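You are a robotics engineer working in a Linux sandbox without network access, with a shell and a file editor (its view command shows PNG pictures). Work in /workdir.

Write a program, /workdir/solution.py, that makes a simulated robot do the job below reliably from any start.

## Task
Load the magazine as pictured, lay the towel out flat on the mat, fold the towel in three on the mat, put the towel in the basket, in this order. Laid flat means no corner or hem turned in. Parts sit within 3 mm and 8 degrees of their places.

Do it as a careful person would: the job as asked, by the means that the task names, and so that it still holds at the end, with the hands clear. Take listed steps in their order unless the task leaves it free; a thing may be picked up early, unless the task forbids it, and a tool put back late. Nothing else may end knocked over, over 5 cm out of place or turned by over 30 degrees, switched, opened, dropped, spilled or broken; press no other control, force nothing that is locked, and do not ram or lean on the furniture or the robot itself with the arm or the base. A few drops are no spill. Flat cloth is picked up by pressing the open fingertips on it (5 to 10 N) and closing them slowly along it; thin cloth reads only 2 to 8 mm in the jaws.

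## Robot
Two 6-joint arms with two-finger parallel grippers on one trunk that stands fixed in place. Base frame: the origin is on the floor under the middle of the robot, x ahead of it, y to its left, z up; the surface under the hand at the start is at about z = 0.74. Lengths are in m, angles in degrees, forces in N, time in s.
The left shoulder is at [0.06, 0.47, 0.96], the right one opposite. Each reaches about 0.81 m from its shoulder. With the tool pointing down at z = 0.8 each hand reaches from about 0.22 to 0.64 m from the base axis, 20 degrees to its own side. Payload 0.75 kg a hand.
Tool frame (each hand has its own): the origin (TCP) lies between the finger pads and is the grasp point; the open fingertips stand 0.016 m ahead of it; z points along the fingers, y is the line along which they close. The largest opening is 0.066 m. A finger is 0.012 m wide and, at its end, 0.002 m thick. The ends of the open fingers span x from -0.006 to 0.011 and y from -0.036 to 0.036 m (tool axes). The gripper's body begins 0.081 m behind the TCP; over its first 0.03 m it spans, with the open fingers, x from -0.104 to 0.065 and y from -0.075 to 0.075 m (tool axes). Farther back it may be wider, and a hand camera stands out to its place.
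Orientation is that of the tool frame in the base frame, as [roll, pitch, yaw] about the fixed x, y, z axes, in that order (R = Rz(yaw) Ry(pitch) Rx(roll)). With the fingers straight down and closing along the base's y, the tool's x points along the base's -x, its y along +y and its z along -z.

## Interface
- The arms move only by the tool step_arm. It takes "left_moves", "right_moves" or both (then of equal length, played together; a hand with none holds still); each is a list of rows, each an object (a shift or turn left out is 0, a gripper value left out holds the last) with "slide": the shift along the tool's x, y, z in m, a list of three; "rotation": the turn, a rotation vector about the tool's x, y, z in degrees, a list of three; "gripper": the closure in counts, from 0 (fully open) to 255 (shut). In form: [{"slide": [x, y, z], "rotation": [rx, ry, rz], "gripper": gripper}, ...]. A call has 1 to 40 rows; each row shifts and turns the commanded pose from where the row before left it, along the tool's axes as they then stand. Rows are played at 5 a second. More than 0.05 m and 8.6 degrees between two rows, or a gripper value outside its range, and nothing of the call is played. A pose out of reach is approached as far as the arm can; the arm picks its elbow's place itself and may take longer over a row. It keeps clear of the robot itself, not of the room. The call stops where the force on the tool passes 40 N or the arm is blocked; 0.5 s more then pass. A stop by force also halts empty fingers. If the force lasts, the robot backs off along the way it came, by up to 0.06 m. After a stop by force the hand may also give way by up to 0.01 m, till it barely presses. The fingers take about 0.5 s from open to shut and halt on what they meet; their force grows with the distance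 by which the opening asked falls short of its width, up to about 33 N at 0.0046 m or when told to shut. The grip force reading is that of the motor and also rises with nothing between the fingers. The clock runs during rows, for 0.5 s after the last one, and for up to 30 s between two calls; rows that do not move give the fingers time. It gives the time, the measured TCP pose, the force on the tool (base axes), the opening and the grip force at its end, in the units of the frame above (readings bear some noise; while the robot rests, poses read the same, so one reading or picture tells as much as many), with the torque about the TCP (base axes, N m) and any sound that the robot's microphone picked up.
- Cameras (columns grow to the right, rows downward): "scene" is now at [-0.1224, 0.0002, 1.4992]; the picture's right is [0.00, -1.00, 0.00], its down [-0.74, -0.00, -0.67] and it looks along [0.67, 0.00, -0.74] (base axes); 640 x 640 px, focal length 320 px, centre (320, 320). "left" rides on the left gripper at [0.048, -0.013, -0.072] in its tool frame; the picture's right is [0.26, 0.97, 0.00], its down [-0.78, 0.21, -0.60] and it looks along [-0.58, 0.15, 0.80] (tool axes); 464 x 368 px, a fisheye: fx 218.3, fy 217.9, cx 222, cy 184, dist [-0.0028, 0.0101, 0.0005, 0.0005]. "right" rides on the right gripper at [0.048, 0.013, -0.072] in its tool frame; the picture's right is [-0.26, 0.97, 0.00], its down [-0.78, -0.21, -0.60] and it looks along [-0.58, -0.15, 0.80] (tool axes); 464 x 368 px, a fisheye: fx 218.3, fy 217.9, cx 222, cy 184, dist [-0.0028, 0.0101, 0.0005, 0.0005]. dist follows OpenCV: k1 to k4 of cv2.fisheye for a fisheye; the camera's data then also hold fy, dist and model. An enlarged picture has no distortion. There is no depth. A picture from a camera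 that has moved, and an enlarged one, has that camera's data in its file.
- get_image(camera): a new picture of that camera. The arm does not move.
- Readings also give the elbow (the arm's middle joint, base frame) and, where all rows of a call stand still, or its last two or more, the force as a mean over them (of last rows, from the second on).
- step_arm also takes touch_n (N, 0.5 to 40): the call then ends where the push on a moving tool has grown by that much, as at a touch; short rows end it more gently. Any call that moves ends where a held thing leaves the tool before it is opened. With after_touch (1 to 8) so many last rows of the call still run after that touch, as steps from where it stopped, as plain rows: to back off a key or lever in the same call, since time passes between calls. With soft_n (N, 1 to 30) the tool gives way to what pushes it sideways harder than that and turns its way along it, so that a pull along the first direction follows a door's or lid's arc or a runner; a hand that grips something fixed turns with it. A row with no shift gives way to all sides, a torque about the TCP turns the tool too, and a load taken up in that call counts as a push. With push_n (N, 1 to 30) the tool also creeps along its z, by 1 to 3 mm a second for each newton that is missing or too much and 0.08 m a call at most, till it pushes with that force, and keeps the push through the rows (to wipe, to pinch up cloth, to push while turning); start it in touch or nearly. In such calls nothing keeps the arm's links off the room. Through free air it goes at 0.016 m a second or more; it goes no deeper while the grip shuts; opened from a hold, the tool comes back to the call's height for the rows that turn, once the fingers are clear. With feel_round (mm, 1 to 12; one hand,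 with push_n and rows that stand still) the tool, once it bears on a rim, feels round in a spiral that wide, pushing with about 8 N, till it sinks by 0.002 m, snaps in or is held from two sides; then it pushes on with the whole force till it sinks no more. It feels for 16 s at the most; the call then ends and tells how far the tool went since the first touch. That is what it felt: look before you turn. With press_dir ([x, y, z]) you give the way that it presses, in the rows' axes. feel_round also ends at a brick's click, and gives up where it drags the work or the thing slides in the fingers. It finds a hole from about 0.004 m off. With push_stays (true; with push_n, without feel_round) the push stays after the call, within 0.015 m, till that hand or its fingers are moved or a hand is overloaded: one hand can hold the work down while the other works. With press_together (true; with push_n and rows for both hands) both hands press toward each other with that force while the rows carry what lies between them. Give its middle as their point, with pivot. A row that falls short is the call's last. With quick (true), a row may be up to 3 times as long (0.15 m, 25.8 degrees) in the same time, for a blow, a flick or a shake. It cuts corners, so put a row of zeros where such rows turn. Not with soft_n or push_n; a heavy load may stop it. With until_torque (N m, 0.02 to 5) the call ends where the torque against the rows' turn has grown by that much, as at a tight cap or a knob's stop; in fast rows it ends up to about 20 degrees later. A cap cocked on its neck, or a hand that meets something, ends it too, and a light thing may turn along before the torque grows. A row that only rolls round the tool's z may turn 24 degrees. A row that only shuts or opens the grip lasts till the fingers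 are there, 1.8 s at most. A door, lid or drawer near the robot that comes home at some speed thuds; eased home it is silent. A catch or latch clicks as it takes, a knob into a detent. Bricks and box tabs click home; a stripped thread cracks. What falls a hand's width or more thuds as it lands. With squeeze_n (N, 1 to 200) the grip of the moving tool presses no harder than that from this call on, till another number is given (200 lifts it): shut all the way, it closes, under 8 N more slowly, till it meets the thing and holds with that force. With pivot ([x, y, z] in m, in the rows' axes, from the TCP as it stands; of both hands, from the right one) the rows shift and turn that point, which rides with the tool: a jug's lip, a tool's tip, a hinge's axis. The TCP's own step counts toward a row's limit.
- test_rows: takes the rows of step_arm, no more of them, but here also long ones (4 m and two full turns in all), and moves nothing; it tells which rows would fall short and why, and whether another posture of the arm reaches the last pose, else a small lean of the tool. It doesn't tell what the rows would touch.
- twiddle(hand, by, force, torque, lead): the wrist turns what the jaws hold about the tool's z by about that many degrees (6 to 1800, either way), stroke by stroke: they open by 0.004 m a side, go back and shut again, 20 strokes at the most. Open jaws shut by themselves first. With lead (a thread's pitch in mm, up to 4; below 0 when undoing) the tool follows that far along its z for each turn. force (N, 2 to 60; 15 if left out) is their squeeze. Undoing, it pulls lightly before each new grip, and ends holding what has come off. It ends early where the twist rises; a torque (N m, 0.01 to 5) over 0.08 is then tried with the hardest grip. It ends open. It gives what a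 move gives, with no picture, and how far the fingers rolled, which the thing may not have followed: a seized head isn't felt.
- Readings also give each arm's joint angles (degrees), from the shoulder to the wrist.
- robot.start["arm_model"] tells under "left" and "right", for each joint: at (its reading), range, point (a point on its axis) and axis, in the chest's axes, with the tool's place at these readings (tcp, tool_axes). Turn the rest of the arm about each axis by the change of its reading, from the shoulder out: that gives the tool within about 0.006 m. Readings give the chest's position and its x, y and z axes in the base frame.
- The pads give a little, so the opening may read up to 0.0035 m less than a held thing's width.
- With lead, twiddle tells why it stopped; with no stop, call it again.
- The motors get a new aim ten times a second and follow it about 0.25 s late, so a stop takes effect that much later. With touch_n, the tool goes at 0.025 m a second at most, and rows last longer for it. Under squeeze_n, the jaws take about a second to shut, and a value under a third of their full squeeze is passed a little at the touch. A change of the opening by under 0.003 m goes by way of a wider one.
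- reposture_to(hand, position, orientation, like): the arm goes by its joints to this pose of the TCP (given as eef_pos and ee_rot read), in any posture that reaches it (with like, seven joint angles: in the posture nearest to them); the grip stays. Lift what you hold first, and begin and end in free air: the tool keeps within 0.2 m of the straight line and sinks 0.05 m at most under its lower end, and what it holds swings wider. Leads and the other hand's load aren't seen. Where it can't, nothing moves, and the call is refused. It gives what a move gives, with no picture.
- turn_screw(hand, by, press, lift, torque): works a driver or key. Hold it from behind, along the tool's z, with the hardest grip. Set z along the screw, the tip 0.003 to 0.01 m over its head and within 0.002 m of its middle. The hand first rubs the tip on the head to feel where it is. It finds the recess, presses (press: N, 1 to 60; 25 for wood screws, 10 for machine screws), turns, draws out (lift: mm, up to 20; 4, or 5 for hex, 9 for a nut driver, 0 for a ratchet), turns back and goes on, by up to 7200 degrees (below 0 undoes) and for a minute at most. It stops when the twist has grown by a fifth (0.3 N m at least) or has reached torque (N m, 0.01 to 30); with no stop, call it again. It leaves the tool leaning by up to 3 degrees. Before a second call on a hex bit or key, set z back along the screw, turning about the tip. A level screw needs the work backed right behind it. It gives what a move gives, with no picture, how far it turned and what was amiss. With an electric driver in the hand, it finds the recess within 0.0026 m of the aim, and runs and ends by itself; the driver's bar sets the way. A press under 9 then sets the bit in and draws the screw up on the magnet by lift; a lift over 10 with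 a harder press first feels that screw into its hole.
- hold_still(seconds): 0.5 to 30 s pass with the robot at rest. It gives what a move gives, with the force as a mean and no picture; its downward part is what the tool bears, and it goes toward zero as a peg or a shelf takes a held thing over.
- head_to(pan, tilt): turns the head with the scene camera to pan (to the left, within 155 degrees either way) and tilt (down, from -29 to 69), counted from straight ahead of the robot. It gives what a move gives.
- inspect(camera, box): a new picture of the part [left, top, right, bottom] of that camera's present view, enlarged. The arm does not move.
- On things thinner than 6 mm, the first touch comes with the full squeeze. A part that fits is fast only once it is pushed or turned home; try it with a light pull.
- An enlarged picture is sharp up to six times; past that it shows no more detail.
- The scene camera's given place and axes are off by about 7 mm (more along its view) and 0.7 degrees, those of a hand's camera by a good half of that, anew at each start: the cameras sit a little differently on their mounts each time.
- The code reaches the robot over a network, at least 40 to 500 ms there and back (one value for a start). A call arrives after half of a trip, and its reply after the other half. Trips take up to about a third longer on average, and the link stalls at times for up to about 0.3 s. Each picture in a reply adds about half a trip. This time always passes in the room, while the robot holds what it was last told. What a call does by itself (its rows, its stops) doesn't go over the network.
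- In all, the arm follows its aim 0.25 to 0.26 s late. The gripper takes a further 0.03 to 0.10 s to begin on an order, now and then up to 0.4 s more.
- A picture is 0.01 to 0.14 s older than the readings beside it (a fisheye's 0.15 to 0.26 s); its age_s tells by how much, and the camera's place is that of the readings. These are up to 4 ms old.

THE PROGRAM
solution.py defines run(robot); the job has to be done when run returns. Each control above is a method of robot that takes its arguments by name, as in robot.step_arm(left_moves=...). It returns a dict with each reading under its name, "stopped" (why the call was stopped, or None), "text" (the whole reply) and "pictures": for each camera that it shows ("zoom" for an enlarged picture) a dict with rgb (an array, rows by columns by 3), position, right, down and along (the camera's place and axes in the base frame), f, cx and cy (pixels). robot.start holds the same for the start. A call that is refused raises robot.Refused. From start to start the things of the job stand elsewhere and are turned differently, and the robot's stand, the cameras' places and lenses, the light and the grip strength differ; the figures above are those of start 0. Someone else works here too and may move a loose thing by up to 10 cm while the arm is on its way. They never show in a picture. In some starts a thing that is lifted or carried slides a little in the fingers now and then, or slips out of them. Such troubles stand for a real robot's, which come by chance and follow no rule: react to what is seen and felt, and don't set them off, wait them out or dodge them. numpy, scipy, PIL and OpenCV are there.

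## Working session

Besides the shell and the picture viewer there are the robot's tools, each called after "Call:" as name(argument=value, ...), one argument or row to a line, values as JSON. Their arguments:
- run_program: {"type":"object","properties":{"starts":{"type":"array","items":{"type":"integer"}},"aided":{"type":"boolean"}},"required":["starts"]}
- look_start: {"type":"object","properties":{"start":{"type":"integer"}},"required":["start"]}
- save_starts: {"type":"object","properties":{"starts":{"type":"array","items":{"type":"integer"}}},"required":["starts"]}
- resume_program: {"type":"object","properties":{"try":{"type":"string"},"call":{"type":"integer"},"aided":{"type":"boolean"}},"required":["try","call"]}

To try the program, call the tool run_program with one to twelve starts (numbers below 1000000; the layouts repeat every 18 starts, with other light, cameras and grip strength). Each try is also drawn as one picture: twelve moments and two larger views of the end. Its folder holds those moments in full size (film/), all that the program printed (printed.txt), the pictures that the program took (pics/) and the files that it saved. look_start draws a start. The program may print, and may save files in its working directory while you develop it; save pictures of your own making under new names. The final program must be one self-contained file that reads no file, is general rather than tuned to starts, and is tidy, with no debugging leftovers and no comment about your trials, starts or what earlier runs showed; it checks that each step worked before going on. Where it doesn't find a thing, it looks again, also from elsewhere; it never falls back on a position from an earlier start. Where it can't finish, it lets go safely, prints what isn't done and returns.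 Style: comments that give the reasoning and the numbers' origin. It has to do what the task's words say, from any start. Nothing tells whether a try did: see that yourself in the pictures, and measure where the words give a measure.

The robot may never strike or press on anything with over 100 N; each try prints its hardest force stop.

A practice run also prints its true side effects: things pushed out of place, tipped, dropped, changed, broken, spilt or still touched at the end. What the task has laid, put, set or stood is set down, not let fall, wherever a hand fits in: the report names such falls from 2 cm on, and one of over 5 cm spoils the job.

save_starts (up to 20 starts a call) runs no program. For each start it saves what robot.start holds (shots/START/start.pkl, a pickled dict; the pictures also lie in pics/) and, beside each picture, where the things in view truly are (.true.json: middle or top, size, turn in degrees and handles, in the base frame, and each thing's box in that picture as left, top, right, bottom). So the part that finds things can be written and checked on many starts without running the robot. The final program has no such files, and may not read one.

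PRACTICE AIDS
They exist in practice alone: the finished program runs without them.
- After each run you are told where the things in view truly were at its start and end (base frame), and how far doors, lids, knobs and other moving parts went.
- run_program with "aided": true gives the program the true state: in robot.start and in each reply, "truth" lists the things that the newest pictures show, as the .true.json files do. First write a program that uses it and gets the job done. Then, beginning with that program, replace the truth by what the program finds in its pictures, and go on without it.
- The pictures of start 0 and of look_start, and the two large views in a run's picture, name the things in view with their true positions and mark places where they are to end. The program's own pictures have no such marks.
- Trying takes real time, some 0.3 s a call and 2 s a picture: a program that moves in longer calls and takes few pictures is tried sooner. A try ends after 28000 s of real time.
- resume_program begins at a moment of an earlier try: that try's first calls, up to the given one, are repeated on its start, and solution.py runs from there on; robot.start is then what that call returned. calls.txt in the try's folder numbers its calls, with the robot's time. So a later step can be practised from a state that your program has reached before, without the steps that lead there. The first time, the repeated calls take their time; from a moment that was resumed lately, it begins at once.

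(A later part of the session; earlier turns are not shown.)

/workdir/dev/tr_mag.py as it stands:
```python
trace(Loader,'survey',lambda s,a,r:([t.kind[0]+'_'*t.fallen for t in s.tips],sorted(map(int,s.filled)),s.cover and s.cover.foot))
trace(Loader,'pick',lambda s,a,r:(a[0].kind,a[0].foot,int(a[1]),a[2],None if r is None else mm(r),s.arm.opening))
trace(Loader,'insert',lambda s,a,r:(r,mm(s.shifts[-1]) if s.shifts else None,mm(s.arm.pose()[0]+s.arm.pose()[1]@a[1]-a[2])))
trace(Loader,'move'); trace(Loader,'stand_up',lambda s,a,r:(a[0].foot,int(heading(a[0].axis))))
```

```bash
cd /workdir && wc -l src/*.py && cat build.sh mkwhole.sh mk.sh lg.sh && ls runs | tail -20
```

```text
   206 src/a_geometry.py
   340 src/b_arm.py
   206 src/c_calibration.py
   329 src/d_room.py
   461 src/e_magazine.py
   137 src/f_towel.py
   330 src/g_hands.py
   389 src/h_laundry.py
    36 src/z_main.py
  2434 total
#!/bin/bash
# usage: build.sh experiment.py   (dev build)
cd /workdir; cat src/[a-y]_*.py > lib.py; cat lib.py dev/hooks.py "$@" > solution.py; python3 chk.py solution.py
#!/bin/bash
cd /workdir; sed 's/^def run(robot)/def main(robot)/' src/z_main.py > dev/whole.py
cat >> dev/whole.py <<'EOT'
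_cal=calibrate
def calibrate(rig):
    mat=_cal(rig); dump_state(rig,mat)
    if 'truth' in rig.robot.start: rig.tshift=mat.centre-[x for x in rig.robot.start['truth'] if x['name']=='mat'][0]['top']
    return mat
EOT
./build.sh dev/tr_mag.py dev/tr_tow.py dev/whole.py
#!/bin/bash
cd /workdir; (python3 mock.py 0,1,2,3,4,5,6,7,8 > o1.txt 2>&1 & python3 mock.py 9,10,11,12,13,14,15,16,17 > o2.txt 2>&1; wait); cat o1.txt o2.txt | cut -c1-${1:-420}
#!/bin/bash
# lg.sh RUN pattern width starts...
r=$1; p=$2; w=$3; shift 3
for s in "$@"; do echo == $s; grep -E "$p" runs/${r}_start$s/log.txt | sed 's/array//g; s/^\[[0-9]* #/[/; s/np.float64//g; s/the commanded pose is now the measured one//' | cut -c1-$w; done
039_start1
040_start1
041_start0
041_start12
041_start2
041_start4
041_start5
041_start9
042_start0
043_start0
044_start12
045_start12
046_start12
047_start19
047_start21
047_start24
047_start29
047_start33
047_start34
048_start0
```

```bash
cd /workdir && cat src/e_magazine.py
```

```text
# ----------------------------------------------------------------------------
# Loading the magazine
# ----------------------------------------------------------------------------

# A tip is a short cylinder under a dome; the cover is a clear disc with a yellow rim and hub.
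TIP_RADIUS, TIP_SHANK = 0.008, 0.015
TIP_HEIGHT = TIP_SHANK + TIP_RADIUS
KINDS = "plain", "coated"
COVER_RADIUS, HUB_RADIUS, HUB_HEIGHT, HOLE_RADIUS = 0.062, 0.0172, 0.020, 0.0057


def tip_outline(base, axis, eye):
    """Points and outward normals of a tip's outline as seen from `eye`, for one or many bases.
    The first 9 are on the dome, the next 9 on the foot, the last 6 on the sides."""
    base = np.asarray(base, float)[..., None, :]
    sight = unit(eye - base - TIP_SHANK / 2 * axis)
    side = unit(np.cross(axis, sight))
    angles = np.radians(np.linspace(10, 170, 9))[:, None]
    front = np.cross(side, axis) * np.where(sight @ axis < 0, -1, 1)[..., None]
    dome = np.cos(angles) * side + np.sin(angles) * np.cross(sight, side)
    foot = np.cos(angles) * side + np.sin(angles) * front
    flanks = np.array([[-1], [1]] * 3) * side
    heights = TIP_SHANK * np.r_[[1] * 9, [0] * 9, 0.2, 0.2, 0.5, 0.5, 0.8, 0.8][:, None]
    points = base + heights * axis + TIP_RADIUS * np.concatenate([dome, foot, flanks], -2)
    return points, np.concatenate([dome, unit(np.cos(angles) * side - np.sin(angles) * np.cross(sight, side)), flanks], -2)


def tip_scores(view, bases, axis=UP):
    """How well a tip's outline fits the picture at each base, from 0 to 1: the colour must
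    change across the outline all round, and be alike just outside it."""
    scale = view.f[0] / norm(bases.mean(0) - view.p)
    image = np.log(blur(view.rgb, max(0.0006 * scale, 0.7)) + 8)
    points, normals = tip_outline(bases, axis, view.p)
    pixels = view.project(points + 0.0045 * normals)
    inner, outer = (sample(image, view.project(points + step * normals)) for step in (-0.0015, 0.0015))
    step, beyond = norm(inner - outer), norm(sample(image, pixels) - outer)
    return (np.clip((step - beyond) / 0.25, -0.5, 1) * view.inside(pixels)).mean(-1)


def tip_kind(view, base, axis=UP):
    points = base + np.linspace(0.3, 0.9, 7)[:, None] * TIP_HEIGHT * axis
    r, g, b = sample(blur(view.rgb, 1.5), view.project(points)).mean(0)
    return "plain" if r > 1.35 * b else "coated"


def hidden_pixels(view, room, cover):
    """Mask of the picture's parts that show the magazine, the card or the cover's hub."""
    magazine, card = room.magazine, room.card
    plate = Rectangle(at_height(magazine.centre, PLATE_Z), magazine.yaw, [PLATE_SIDE] * 2).corners()
    circle = np.array([direction(a) for a in range(0, 360, 20)])
    foot = card.corners()[:2]
    solids = [np.vstack([plate, plate - 0.008 * UP]),
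              np.vstack([magazine.centre + 0.06 * circle + z * UP for z in (-0.012, 0.011)]),
              np.vstack([foot, foot + CARD_HEIGHT * (UP + np.tan(CARD_LEAN) * card.axes[0])])]
    if cover is not None:
        solids.append(np.vstack([cover + HUB_RADIUS * circle + z * UP for z in (0, HUB_HEIGHT)]))
    mask = np.zeros(view.rgb.shape[:2], np.uint8)
    for solid in solids:
        cv2.fillConvexPoly(mask, cv2.convexHull(np.round(view.project(solid)).astype(np.int32)), 1)
    return mask


def find_tips(view, centre, half, hidden=None, least=0.66):
    """The upright tips on a square of the table that score at least so much, best first.
    None is sought wholly within the mask `hidden`."""
    plan = Plan(centre, half, 0.002)
    bases = plan.grid(TABLE_Z)
    scores = tip_scores(view, bases.reshape(-1, 3)).reshape(plan.size, -1).astype(np.float32)
    if hidden is not None:
        scores[np.all([sample(hidden, view.project(bases + z * UP)) for z in (0, TIP_SHANK)], axis=0)] = 0
    tips = []
    while scores.max() > least:
        cell = cv2.minMaxLoc(scores)[3]
        tips.append(Part(plan.points(cell, TABLE_Z), tip_kind(view, plan.points(cell, TABLE_Z))))
        cv2.circle(scores, cell, 7, 0, -1)
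    return tips


def fit_tip(view, near):
    """The tip, upright or fallen, whose outline fits best near a point; None if none does."""
    middles = Plan(near, 0.018, 0.0015).grid(0).reshape(-1, 3)
    best = 0.66, None
    for axis in [UP] + [direction(angle) for angle in range(0, 360, 10)]:
        bases = middles + TABLE_Z * UP + (0 if axis is UP else TIP_RADIUS * UP - TIP_HEIGHT / 2 * axis)
        scores = tip_scores(view, bases, axis)
        if scores.max() > best[0]:
            best = scores.max(), Part(bases[scores.argmax()], tip_kind(view, bases[scores.argmax()], axis), axis)
    return best[1]


def filled_cups(view, magazine):
    """The cups that hold a tip of their kind. Against the light disc, copper has 5 times as much
    red as blue and a black cup as much; a coated tip has 0.85 times as much, a blue cup 0.4."""
    image, ring = blur(view.rgb, 0.8), np.array([direction(a) for a in range(0, 360, 30)])
    domes = magazine.cups[:, None] + np.vstack([0.002 * ring[::3], 0.0045 * ring]) + (TIP_HEIGHT - 0.004) * UP
    r, _, b = (np.median(sample(image, view.project(domes)), axis=1)
               / np.median(sample(image, view.project(magazine.centre + 0.024 * ring)), axis=0)).T
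    return set(np.flatnonzero(r > np.where(magazine.blue, 0.66, 2.5) * b))


def yellowness(rgb):
    r, g, b = np.moveaxis(blur(rgb, 0.8), -1, 0)
    return np.clip((np.minimum(r, 1.3 * g) - b) / (r + b + 30) - 2 * np.maximum(r - 1.5 * g, 0) / (r + 30), 0, 1)


def find_cover(view, centre, half, z=TABLE_Z):
    """The middle of the cover's underside on a level square, by its yellow rim and hub, or None."""
    plan = Plan(centre, half, 0.001)
    yellow = yellowness(view.rgb)
    radius = norm(np.dstack(np.meshgrid(*[np.arange(-70, 71) * plan.cell] * 2)))

    def mean(height, inner, outer):
        ring = ((radius >= inner) & (radius < outer)).astype(np.float32)
        return cv2.filter2D(plan.draw(view, z + height, yellow), -1, ring / ring.sum())

    rim = mean(0.003, COVER_RADIUS - 0.0015, COVER_RADIUS + 0.0015) - mean(0.003, COVER_RADIUS + 0.005, COVER_RADIUS + 0.008)
    _, score, _, cell = cv2.minMaxLoc(np.minimum(rim, mean(HUB_HEIGHT, 0.007, 0.013)))
    return plan.points(cell, z) if score > 0.08 else None


YAWS = np.arange(-150, 91, 15)      # what the left wrist reaches all over its side


class Part:
    """A loose part: a plain or a coated tip, or the cover. Its axis points away from its foot."""

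    def __init__(self, foot, kind, axis=UP):
        self.foot, self.kind, self.axis, self.is_tip, self.fallen = foot, kind, axis, kind != "cover", axis is not UP
        self.radius, self.height = (TIP_RADIUS, TIP_HEIGHT) if self.is_tip else (HUB_RADIUS, HUB_HEIGHT)
        self.middle = foot + self.height / 2 * axis

    def grip(self, lean):
        """From the foot to the finger ends. A tip is held as low as leaves the fingers' lower
        corners over the cup's rim when it is nearly home; the hub, clear of the cover's disc."""
        return ((0.010 if self.is_tip else 0.008) + 0.006 * abs(np.sin(np.radians(lean)))) * UP

    def locate(self, view, foot, reach, held=False):
        """The foot's place by the part's outline near `foot`, or None."""
        if self.is_tip:
            points, normals = tip_outline(foot, UP, view.p)
            used = np.r_[1:8, 10:17] if held else slice(None)       # the fingers hide the flanks
            shift, share = place_outline(view, points[used], normals[used], reach, False)
        else:
            # The hub's light top, against its hole and against the ground beyond it.
            ways = np.array([direction(heading(foot - view.p) + a) for a in range(-180, 180, 15)])
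            far = ways[9:16]
            shift, share = place_outline(view, foot + HUB_HEIGHT * UP + np.vstack([HOLE_RADIUS * ways, HUB_RADIUS * far]),
                                         np.vstack([ways, -far]), reach, True)
        return foot + shift if share > 0.45 else None

    def carrying(self, magazine, goal, yaws, lean):
        """The hand's poses that carry the part to over its place: low, so that it has little
        way to fall, and round the pin."""
        centre = magazine.centre
        distance, first = norm((self.foot - centre)[:2]), heading(self.foot - centre)
        # 1 cm over standing tips; then 7 mm over those in their cups, or over the pin.
        low = max(TABLE_Z + TIP_HEIGHT + 0.010, self.foot[2] + 0.015)
        high, rise = (CUP_FLOOR_Z + TIP_HEIGHT + 0.007, 0.09) if self.is_tip else (PIN_Z + 0.007, 0.09)
        feet = [at_height(self.foot, low)]
        if distance > rise + (0.03 if self.is_tip else 0.07):
            feet.append(at_height(centre + (rise + (0.02 if self.is_tip else 0.06)) * direction(first), low))
        if not self.is_tip:
            feet.append(at_height(feet[-1], CUP_FLOOR_Z + TIP_HEIGHT))
        feet.append(at_height(centre + min(distance, rise) * direction(first), high))
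        swing = wrap(heading(goal - centre) - first)
        if self.is_tip and abs(swing) > 60:
            feet.append(at_height(centre + 0.055 * direction(first + swing / 2), high))
        feet = np.array(feet + [at_height(goal, high)])
        way = np.r_[0, np.cumsum(norm(np.diff(feet, axis=0)) + 1e-6)]
        return [(foot + self.grip(lean), pointing(np.interp(gone, [0, way[-1]], yaws), lean)) for foot, gone in zip(feet, way)]


def fit_cup(view, cup, R):
    """A cup's place by those edges that a hand over it, with axes R, leaves in sight; or None."""
    ways = np.array([direction(heading(R[:, 0]) + a) for a in range(-66, 67, 11)] * 2)
    outward = np.repeat([1, -1], 13)
    points = cup + np.repeat([CUP_OUTER, CUP_INNER], 13)[:, None] * ways
    # A wall that faces the camera is bounded by its foot, any other by its rim.
    points[:, 2] = np.where(np.sum((view.p - points) * ways, 1) * outward > 0, CUP_FLOOR_Z + 0.0005, CUP_RIM_Z - 0.001)
    shift, share = place_outline(view, points, outward[:, None] * ways, 0.006, True)
    return cup + shift if share > 0.6 else None


class Loader:
    """Loads the magazine with the left hand as its card shows: the plain (copper) tips into
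    the black cups, the coated (grey) ones into the blue cups, then the cover onto the pin."""

    def __init__(self, rig, room):
        self.rig, self.room, self.arm, self.magazine = rig, room, rig.left, room.magazine
        self.filled, self.tips, self.cover = set(), [], None
        self.shifts = []            # where the hand's camera saw cups, against the head's
        self.failures = []          # (foot, yaw) of the attempts that came to nothing

    def free_cups(self, kind):
        """Farthest first: the near ones leave most freedom for tips that are awkward to take."""
        cups = [k for k in range(CUP_COUNT) if k not in self.filled and self.magazine.blue[k] == (kind == "coated")]
        return sorted(cups, key=lambda k: -norm(self.magazine.cups[k] - self.arm.shoulder))

    def note_obstacles(self):
        feet = [tip.foot for tip in self.tips if not tip.fallen] + [self.magazine.cups[k] for k in self.filled]
        self.room.posts = [(foot, TIP_RADIUS, foot[2] + TIP_HEIGHT, TIP_RADIUS) for foot in feet]
        self.room.posts += [(tip.middle, 0.014, TABLE_Z + 2 * TIP_RADIUS, TIP_RADIUS) for tip in self.tips if tip.fallen]
        if self.cover is not None:
            foot = self.cover.foot
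            self.room.posts += [(foot, HUB_RADIUS, foot[2] + HUB_HEIGHT, 0), (foot, COVER_RADIUS + 0.002, foot[2] + 0.006, 0)]

    def views(self):
        """Pictures, each with the square of the table that is searched in it: the head's of the
        parts' side, the hand's from over the magazine and from the left, the head's of the mat."""
        rig, arm, mat = self.rig, self.arm, self.room.mat
        withdraw(rig, self.room, arm)
        middle = mat.centre + [0.02, 0.42, 0]
        yield rig.look_over(middle, 0.32), middle, 0.36
        for offset, yaw, target, half in (([0, 0, 0.15], 0, [0.08, 0.02, 0], 0.12), ([-0.08, 0.2, 0.2], -60, [-0.05, 0.1, 0], 0.22)):
            p, target = self.magazine.centre + offset, self.magazine.centre + target
            travel(rig, self.room, arm, p, arm.leaned_out(p, pointing(yaw, 22)), MAX_OPENING)
            yield rig.close_up(arm, target, half + 0.04), target, half
        withdraw(rig, self.room, arm)
        yield rig.look_over(mat.centre, 0.2), mat.centre, 0.2

    def survey(self):
        """Find the loose parts anew, in as many views as it takes, and see which cups are filled."""
        plate, found = Rectangle(self.magazine.centre, self.magazine.yaw, [PLATE_SIDE] * 2), []

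        def new(tip):
            return tip and plate.outside(tip.foot) > 0.004 and all(norm((tip.middle - other.middle)[:2]) > 0.014 for other in found)

        def complete():
            self.tips = [tip for kind in KINDS for tip in [tip for tip in found if tip.kind == kind][:len(self.free_cups(kind))]]
            self.note_obstacles()
            return len(self.tips) + len(self.filled) == CUP_COUNT

        for index, (view, middle, half) in enumerate(self.views()):
            if index == 0:
                cover = find_cover(view, middle, 0.4)
                self.cover = None if cover is None else Part(cover, "cover")
                self.filled = filled_cups(view, self.magazine)
            hidden = hidden_pixels(view, self.room, cover)
            found += [tip for tip in find_tips(view, middle, half, hidden) if new(tip)]
            if not complete():
                # A fallen tip still fits an upright outline in part.
                for guess in [tip for tip in find_tips(view, middle, half, hidden, 0.35) if new(tip)][:8]:
                    found += filter(new, [fit_tip(view, guess.foot)])
            if complete():
                return

    def stances(self, part, foot, lean, spare):
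        """The yaws, each with a cost, at which the hand fits round the part at this foot."""
        arm, p, outward = self.arm, foot + part.grip(lean), heading(foot - self.arm.shoulder)
        found = []
        for yaw in YAWS:
            R = pointing(yaw, lean)
            if all(arm.reaches(p + step, R) for step in (0.008 * direction(outward), 0.035 * UP)):
                free = self.room.clearance(p, R, 2 * part.radius + spare, skip=part.foot)
                if free > 0.002:
                    # Narrow gaps count against a yaw, and so does a nearly straight wrist, which turns wildly.
                    straight = max(15 - np.degrees(abs(arm.solve(p, R)[4])), 0)
                    failed = sum(norm(foot - other) < 0.01 and abs(yaw - tried) < 20 for other, tried in self.failures)
                    found.append((abs(wrap(yaw - outward)) + 8000 * max(0.008 - free, 0) + 5 * straight + 80 * failed, yaw))
        return found

    def plan(self, part, goal):
        """The hand's yaws at the part and at its place, and its lean, which has to be the same at
        both; None if there are none. Upright fingers that face away from the shoulder are best."""
        for lean in sorted(range(-24, 37, 4), key=lambda lean: abs(lean) + 10 * (lean < 0)):
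            places = self.stances(part, goal, lean, 0.008)
            picks = self.stances(part, part.foot, lean, 0.014) if places else []
            pairs = sorted((cost + other + abs(pick - place) / 2, pick, place) for cost, pick in picks for other, place in places)
            for _, *yaws in pairs[:8]:
                joints = self.arm.solve(part.foot + part.grip(lean), pointing(yaws[0], lean))
                if self.room.passable(self.arm, joints, part.carrying(self.magazine, goal, yaws, lean), 2 * part.radius, part.foot):
                    return yaws, lean
        return None

    def holds(self, part):
        """The jaws read up to 3.5 mm less than what they hold (robot's data)."""
        return abs(self.arm.opening - 2 * part.radius + 0.0015) < 0.003

    def descend(self, p, R, opening):
        """Come down to a pose within a millimetre or two, by correcting 12 mm over it."""
        rig, arm = self.rig, self.arm
        rig.go(arm, p + 0.012 * UP, R, speed=0.06, opening=opening)
        rig.correct(arm)
        rig.go(arm, p, speed=0.04)
        if abs((arm.pose()[0] - p)[2]) > 0.0015:
            # The first correction can overshoot; the second starts from a settled arm.
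            rig.correct(arm)
            rig.go(arm, p + 0.012 * UP, speed=0.06)
            rig.go(arm, p, speed=0.04)

    def pick(self, part, yaw, lean):
        """Look at the part from just over it, take it and lift it 15 mm. Returns its foot in
        the tool's axes, or None if it is not there or not held."""
        rig, arm, grip = self.rig, self.arm, part.grip(lean)
        travel(rig, self.room, arm, part.foot + (part.height + 0.014) * UP, pointing(yaw, lean), min(2 * part.radius + 0.028, MAX_OPENING))
        view = rig.close_up(arm, part.foot + 0.01 * UP, part.radius + 0.022)
        if part.is_tip:
            seen = [tip.foot for tip in find_tips(view, part.foot, 0.012) if tip.kind == part.kind]
            foot = part.locate(view, seen[0], 0.002) if seen else None
        else:
            foot = part.locate(view, part.foot, 0.01)
        if foot is None:
            return None
        part.foot = foot
        self.descend(foot + grip, pointing(yaw, lean), 2 * part.radius + 0.014)
        p, R = arm.pose()
        held = R.T @ (foot - p) * [1, 0, 1]         # the jaws centre it between them
        rig.grip(arm, 0.0, rest=3)
        if self.holds(part):
            rig.go(arm, foot + grip + 0.015 * UP, speed=0.08, rest=1)
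            p, R = arm.pose()
            seen = part.locate(rig.close_up(arm, p + R @ held + 0.01 * UP, part.radius + 0.022), p + R @ held, 0.005, held=True)
            if self.holds(part):
                return held if seen is None else R.T @ (seen - p)
        self.let_go(part)
        return None

    def let_go(self, part):
        rig, arm = self.rig, self.arm
        above = arm.aim()[0] + 0.025 * UP
        rig.grip(arm, 2 * part.radius + 0.009, rest=1)
        # The robot stops once when it notices that the part stays behind.
        if rig.go(arm, above, speed=0.06):
            rig.go(arm, above, speed=0.06)

    def insert(self, part, held, goal, mouth):
        """Lower the held part's foot through the height `mouth` to `goal`; True once it is in."""
        rig, arm = self.rig, self.arm
        hand = goal - arm.aim()[1] @ held
        # A part that has caught stays at the mouth; one that is halfway is as good as in.
        slack = min((mouth - goal[2]) / 2, 0.006)

        def short_by(z):
            p, R = arm.pose()
            return (p + R @ held)[2] - z

        for z in (mouth + 0.011, mouth + 0.003):
            rig.go(arm, hand + (z - goal[2]) * UP, speed=0.04)
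            rig.correct(arm)
        # In steps of about 1 cm, so that a part that has caught is pressed with a few newtons only.
        for z in np.linspace(mouth, goal[2], int(round((mouth - goal[2]) / 0.012)) + 1)[1:]:
            if rig.go(arm, hand + (z - goal[2]) * UP, speed=0.025) or short_by(z) > slack:
                rig.take(rig.robot.step_arm(left_moves=[{"slide": [0.0, 0.0, 0.0]}] * 3, push_n=8, feel_round=4,
                                            press_dir=(arm.tcp[1].T @ -UP).tolist()))
                rig.anchor(arm)
                break
        return short_by(goal[2]) < slack

    def move(self, part, goal, yaws, lean):
        """Take a part to its place; True if it was let go there."""
        rig, arm = self.rig, self.arm
        self.failures.append((part.foot, yaws[0]))      # of no account once the part has left that place
        held = self.pick(part, yaws[0], lean)
        if held is None:
            return False
        path = part.carrying(self.magazine, goal, yaws, lean)
        stopped = rig.move({arm: path}, speed=0.15, rest=1)
        for _ in range(3):
            if stopped or not self.holds(part):
                break
            if part.is_tip:
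                cup = fit_cup(rig.close_up(arm, goal + 0.02 * UP, 0.032), goal, arm.pose()[1])
                if cup is not None:
                    self.shifts.append(cup - goal)
            shift = self.shifts[-1] if part.is_tip and cup is not None else np.median(self.shifts or [np.zeros(3)], axis=0)
            # A tip goes as deep as leaves the fingers over the rim; the last millimetres it settles by itself.
            spare = max(0.0015 + (part.grip(lean) + path[-1][1] @ held)[2], 0.0005) if part.is_tip else 0
            if self.insert(part, held, goal + shift + spare * UP, CUP_RIM_Z if part.is_tip else PIN_Z):
                arrived = self.holds(part)
                self.let_go(part)
                return arrived
            stopped = rig.move({arm: path[-1:]}, speed=0.05, rest=1)
        if self.holds(part):
            # It would not go in: back to where it stood, to be taken anew.
            rig.move({arm: path[::-1] + [(part.foot - path[0][1] @ held, path[0][1])]}, speed=0.06)
        self.let_go(part)
        return False

    def rightings(self, tip):
        """Ways to set a fallen tip on its foot, as the hand's poses where it takes it and lets go.
        The hand leans over the dome, and then as far the other way as its housing allows; the
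        last few degrees the tip rights itself. Failing that, it is turned to lie more handily."""
        p, towards = at_height(tip.foot + 0.009 * tip.axis, TABLE_Z + 0.0065), heading(self.arm.shoulder - tip.foot)
        for first, last in ((48, -38), (-38, 48), (42, -28), (-28, 42)):
            R = pointing(heading(-np.sign(first) * tip.axis), first)
            for yaw in sorted(YAWS, key=lambda yaw: abs(wrap(yaw - yaw_of(R)))):
                change = pointing(yaw, last) @ R.T
                low = (change @ (tip.foot - p))[2] - TIP_RADIUS * norm((change @ tip.axis)[:2])
                yield (p, R), (at_height(p, TABLE_Z + 0.001 - low), change @ R)
        for lean in (0, 16):
            for flip in (0, 180):
                yield (p, pointing(heading(tip.axis) + flip, lean)), (p + 0.001 * UP, pointing(towards + flip, lean))

    def stand_up(self, tip):
        """Look at a fallen tip from above, and set it on its foot."""
        rig, arm, middle = self.rig, self.arm, tip.middle
        over = at_height(middle, TABLE_Z + 0.05)
        travel(rig, self.room, arm, over, arm.leaned_out(over, pointing(heading(over - arm.shoulder))), 0.05)
        tip = fit_tip(rig.close_up(arm, middle, 0.045), middle)
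        for first, last in self.rightings(tip) if tip and tip.fallen else ():
            poses = [raised(first, 0.035), first, raised(first, 0.035), raised(last, 0.035), last]
            if arm.reaches(*poses[0]) and self.room.passable(arm, arm.solve(*poses[0]), poses, 0.026, middle):
                travel(rig, self.room, arm, *poses[0], 0.03)
                self.descend(*first, 0.03)
                rig.grip(arm, 0.0, rest=3)
                if self.holds(tip):
                    rig.move({arm: poses[2:4]}, speed=0.08)
                    self.descend(*last, None)
                return self.let_go(tip)

    def load_one(self, kind):
        """Put a tip into one of the free cups; True if that went as planned."""
        tips = sorted((tip for tip in self.tips if tip.kind == kind), key=lambda tip: -norm(tip.foot - self.arm.shoulder))
        jobs = ((tip, k, self.plan(tip, self.magazine.cups[k])) for k in self.free_cups(kind) for tip in tips if not tip.fallen)
        tip, k, plan = next((job for job in jobs if job[2]), (None, None, None))
        if plan and self.move(tip, self.magazine.cups[k], *plan):
            self.filled.add(k)
            self.tips.remove(tip)
            self.note_obstacles()
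            return True
        fallen = [tip for tip in tips if tip.fallen]
        if fallen and not plan:
            self.stand_up(fallen[0])
        return False

    def load(self):
        """Fill the cups kind by kind, till the head sees them all filled."""
        for _ in range(12):
            self.survey()
            if len(self.filled) == CUP_COUNT:
                return
            try:
                for kind in KINDS:
                    while self.free_cups(kind) and self.load_one(kind):
                        pass
                    if self.free_cups(kind):
                        break
            except Trouble as trouble:
                print("Trying again, as %s." % trouble)
        raise Trouble("not all tips are in the magazine")

    def close(self):
        """Put the cover on, and see that it lies on the post."""
        goal = at_height(self.magazine.centre, POST_Z)
        for _ in range(4):
            plan = self.cover and self.plan(self.cover, goal)
            if plan and self.move(self.cover, goal, *plan):
                self.cover.foot = goal
                self.note_obstacles()
            withdraw(self.rig, self.room, self.arm)
            seen = find_cover(self.rig.look_over(goal, 0.1), goal, 0.09, POST_Z)
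            if seen is not None and norm(seen - goal) < 0.005:
                return
            self.survey()
        raise Trouble("the cover is not on the magazine")

    def run(self):
        self.load()
        self.close()
```

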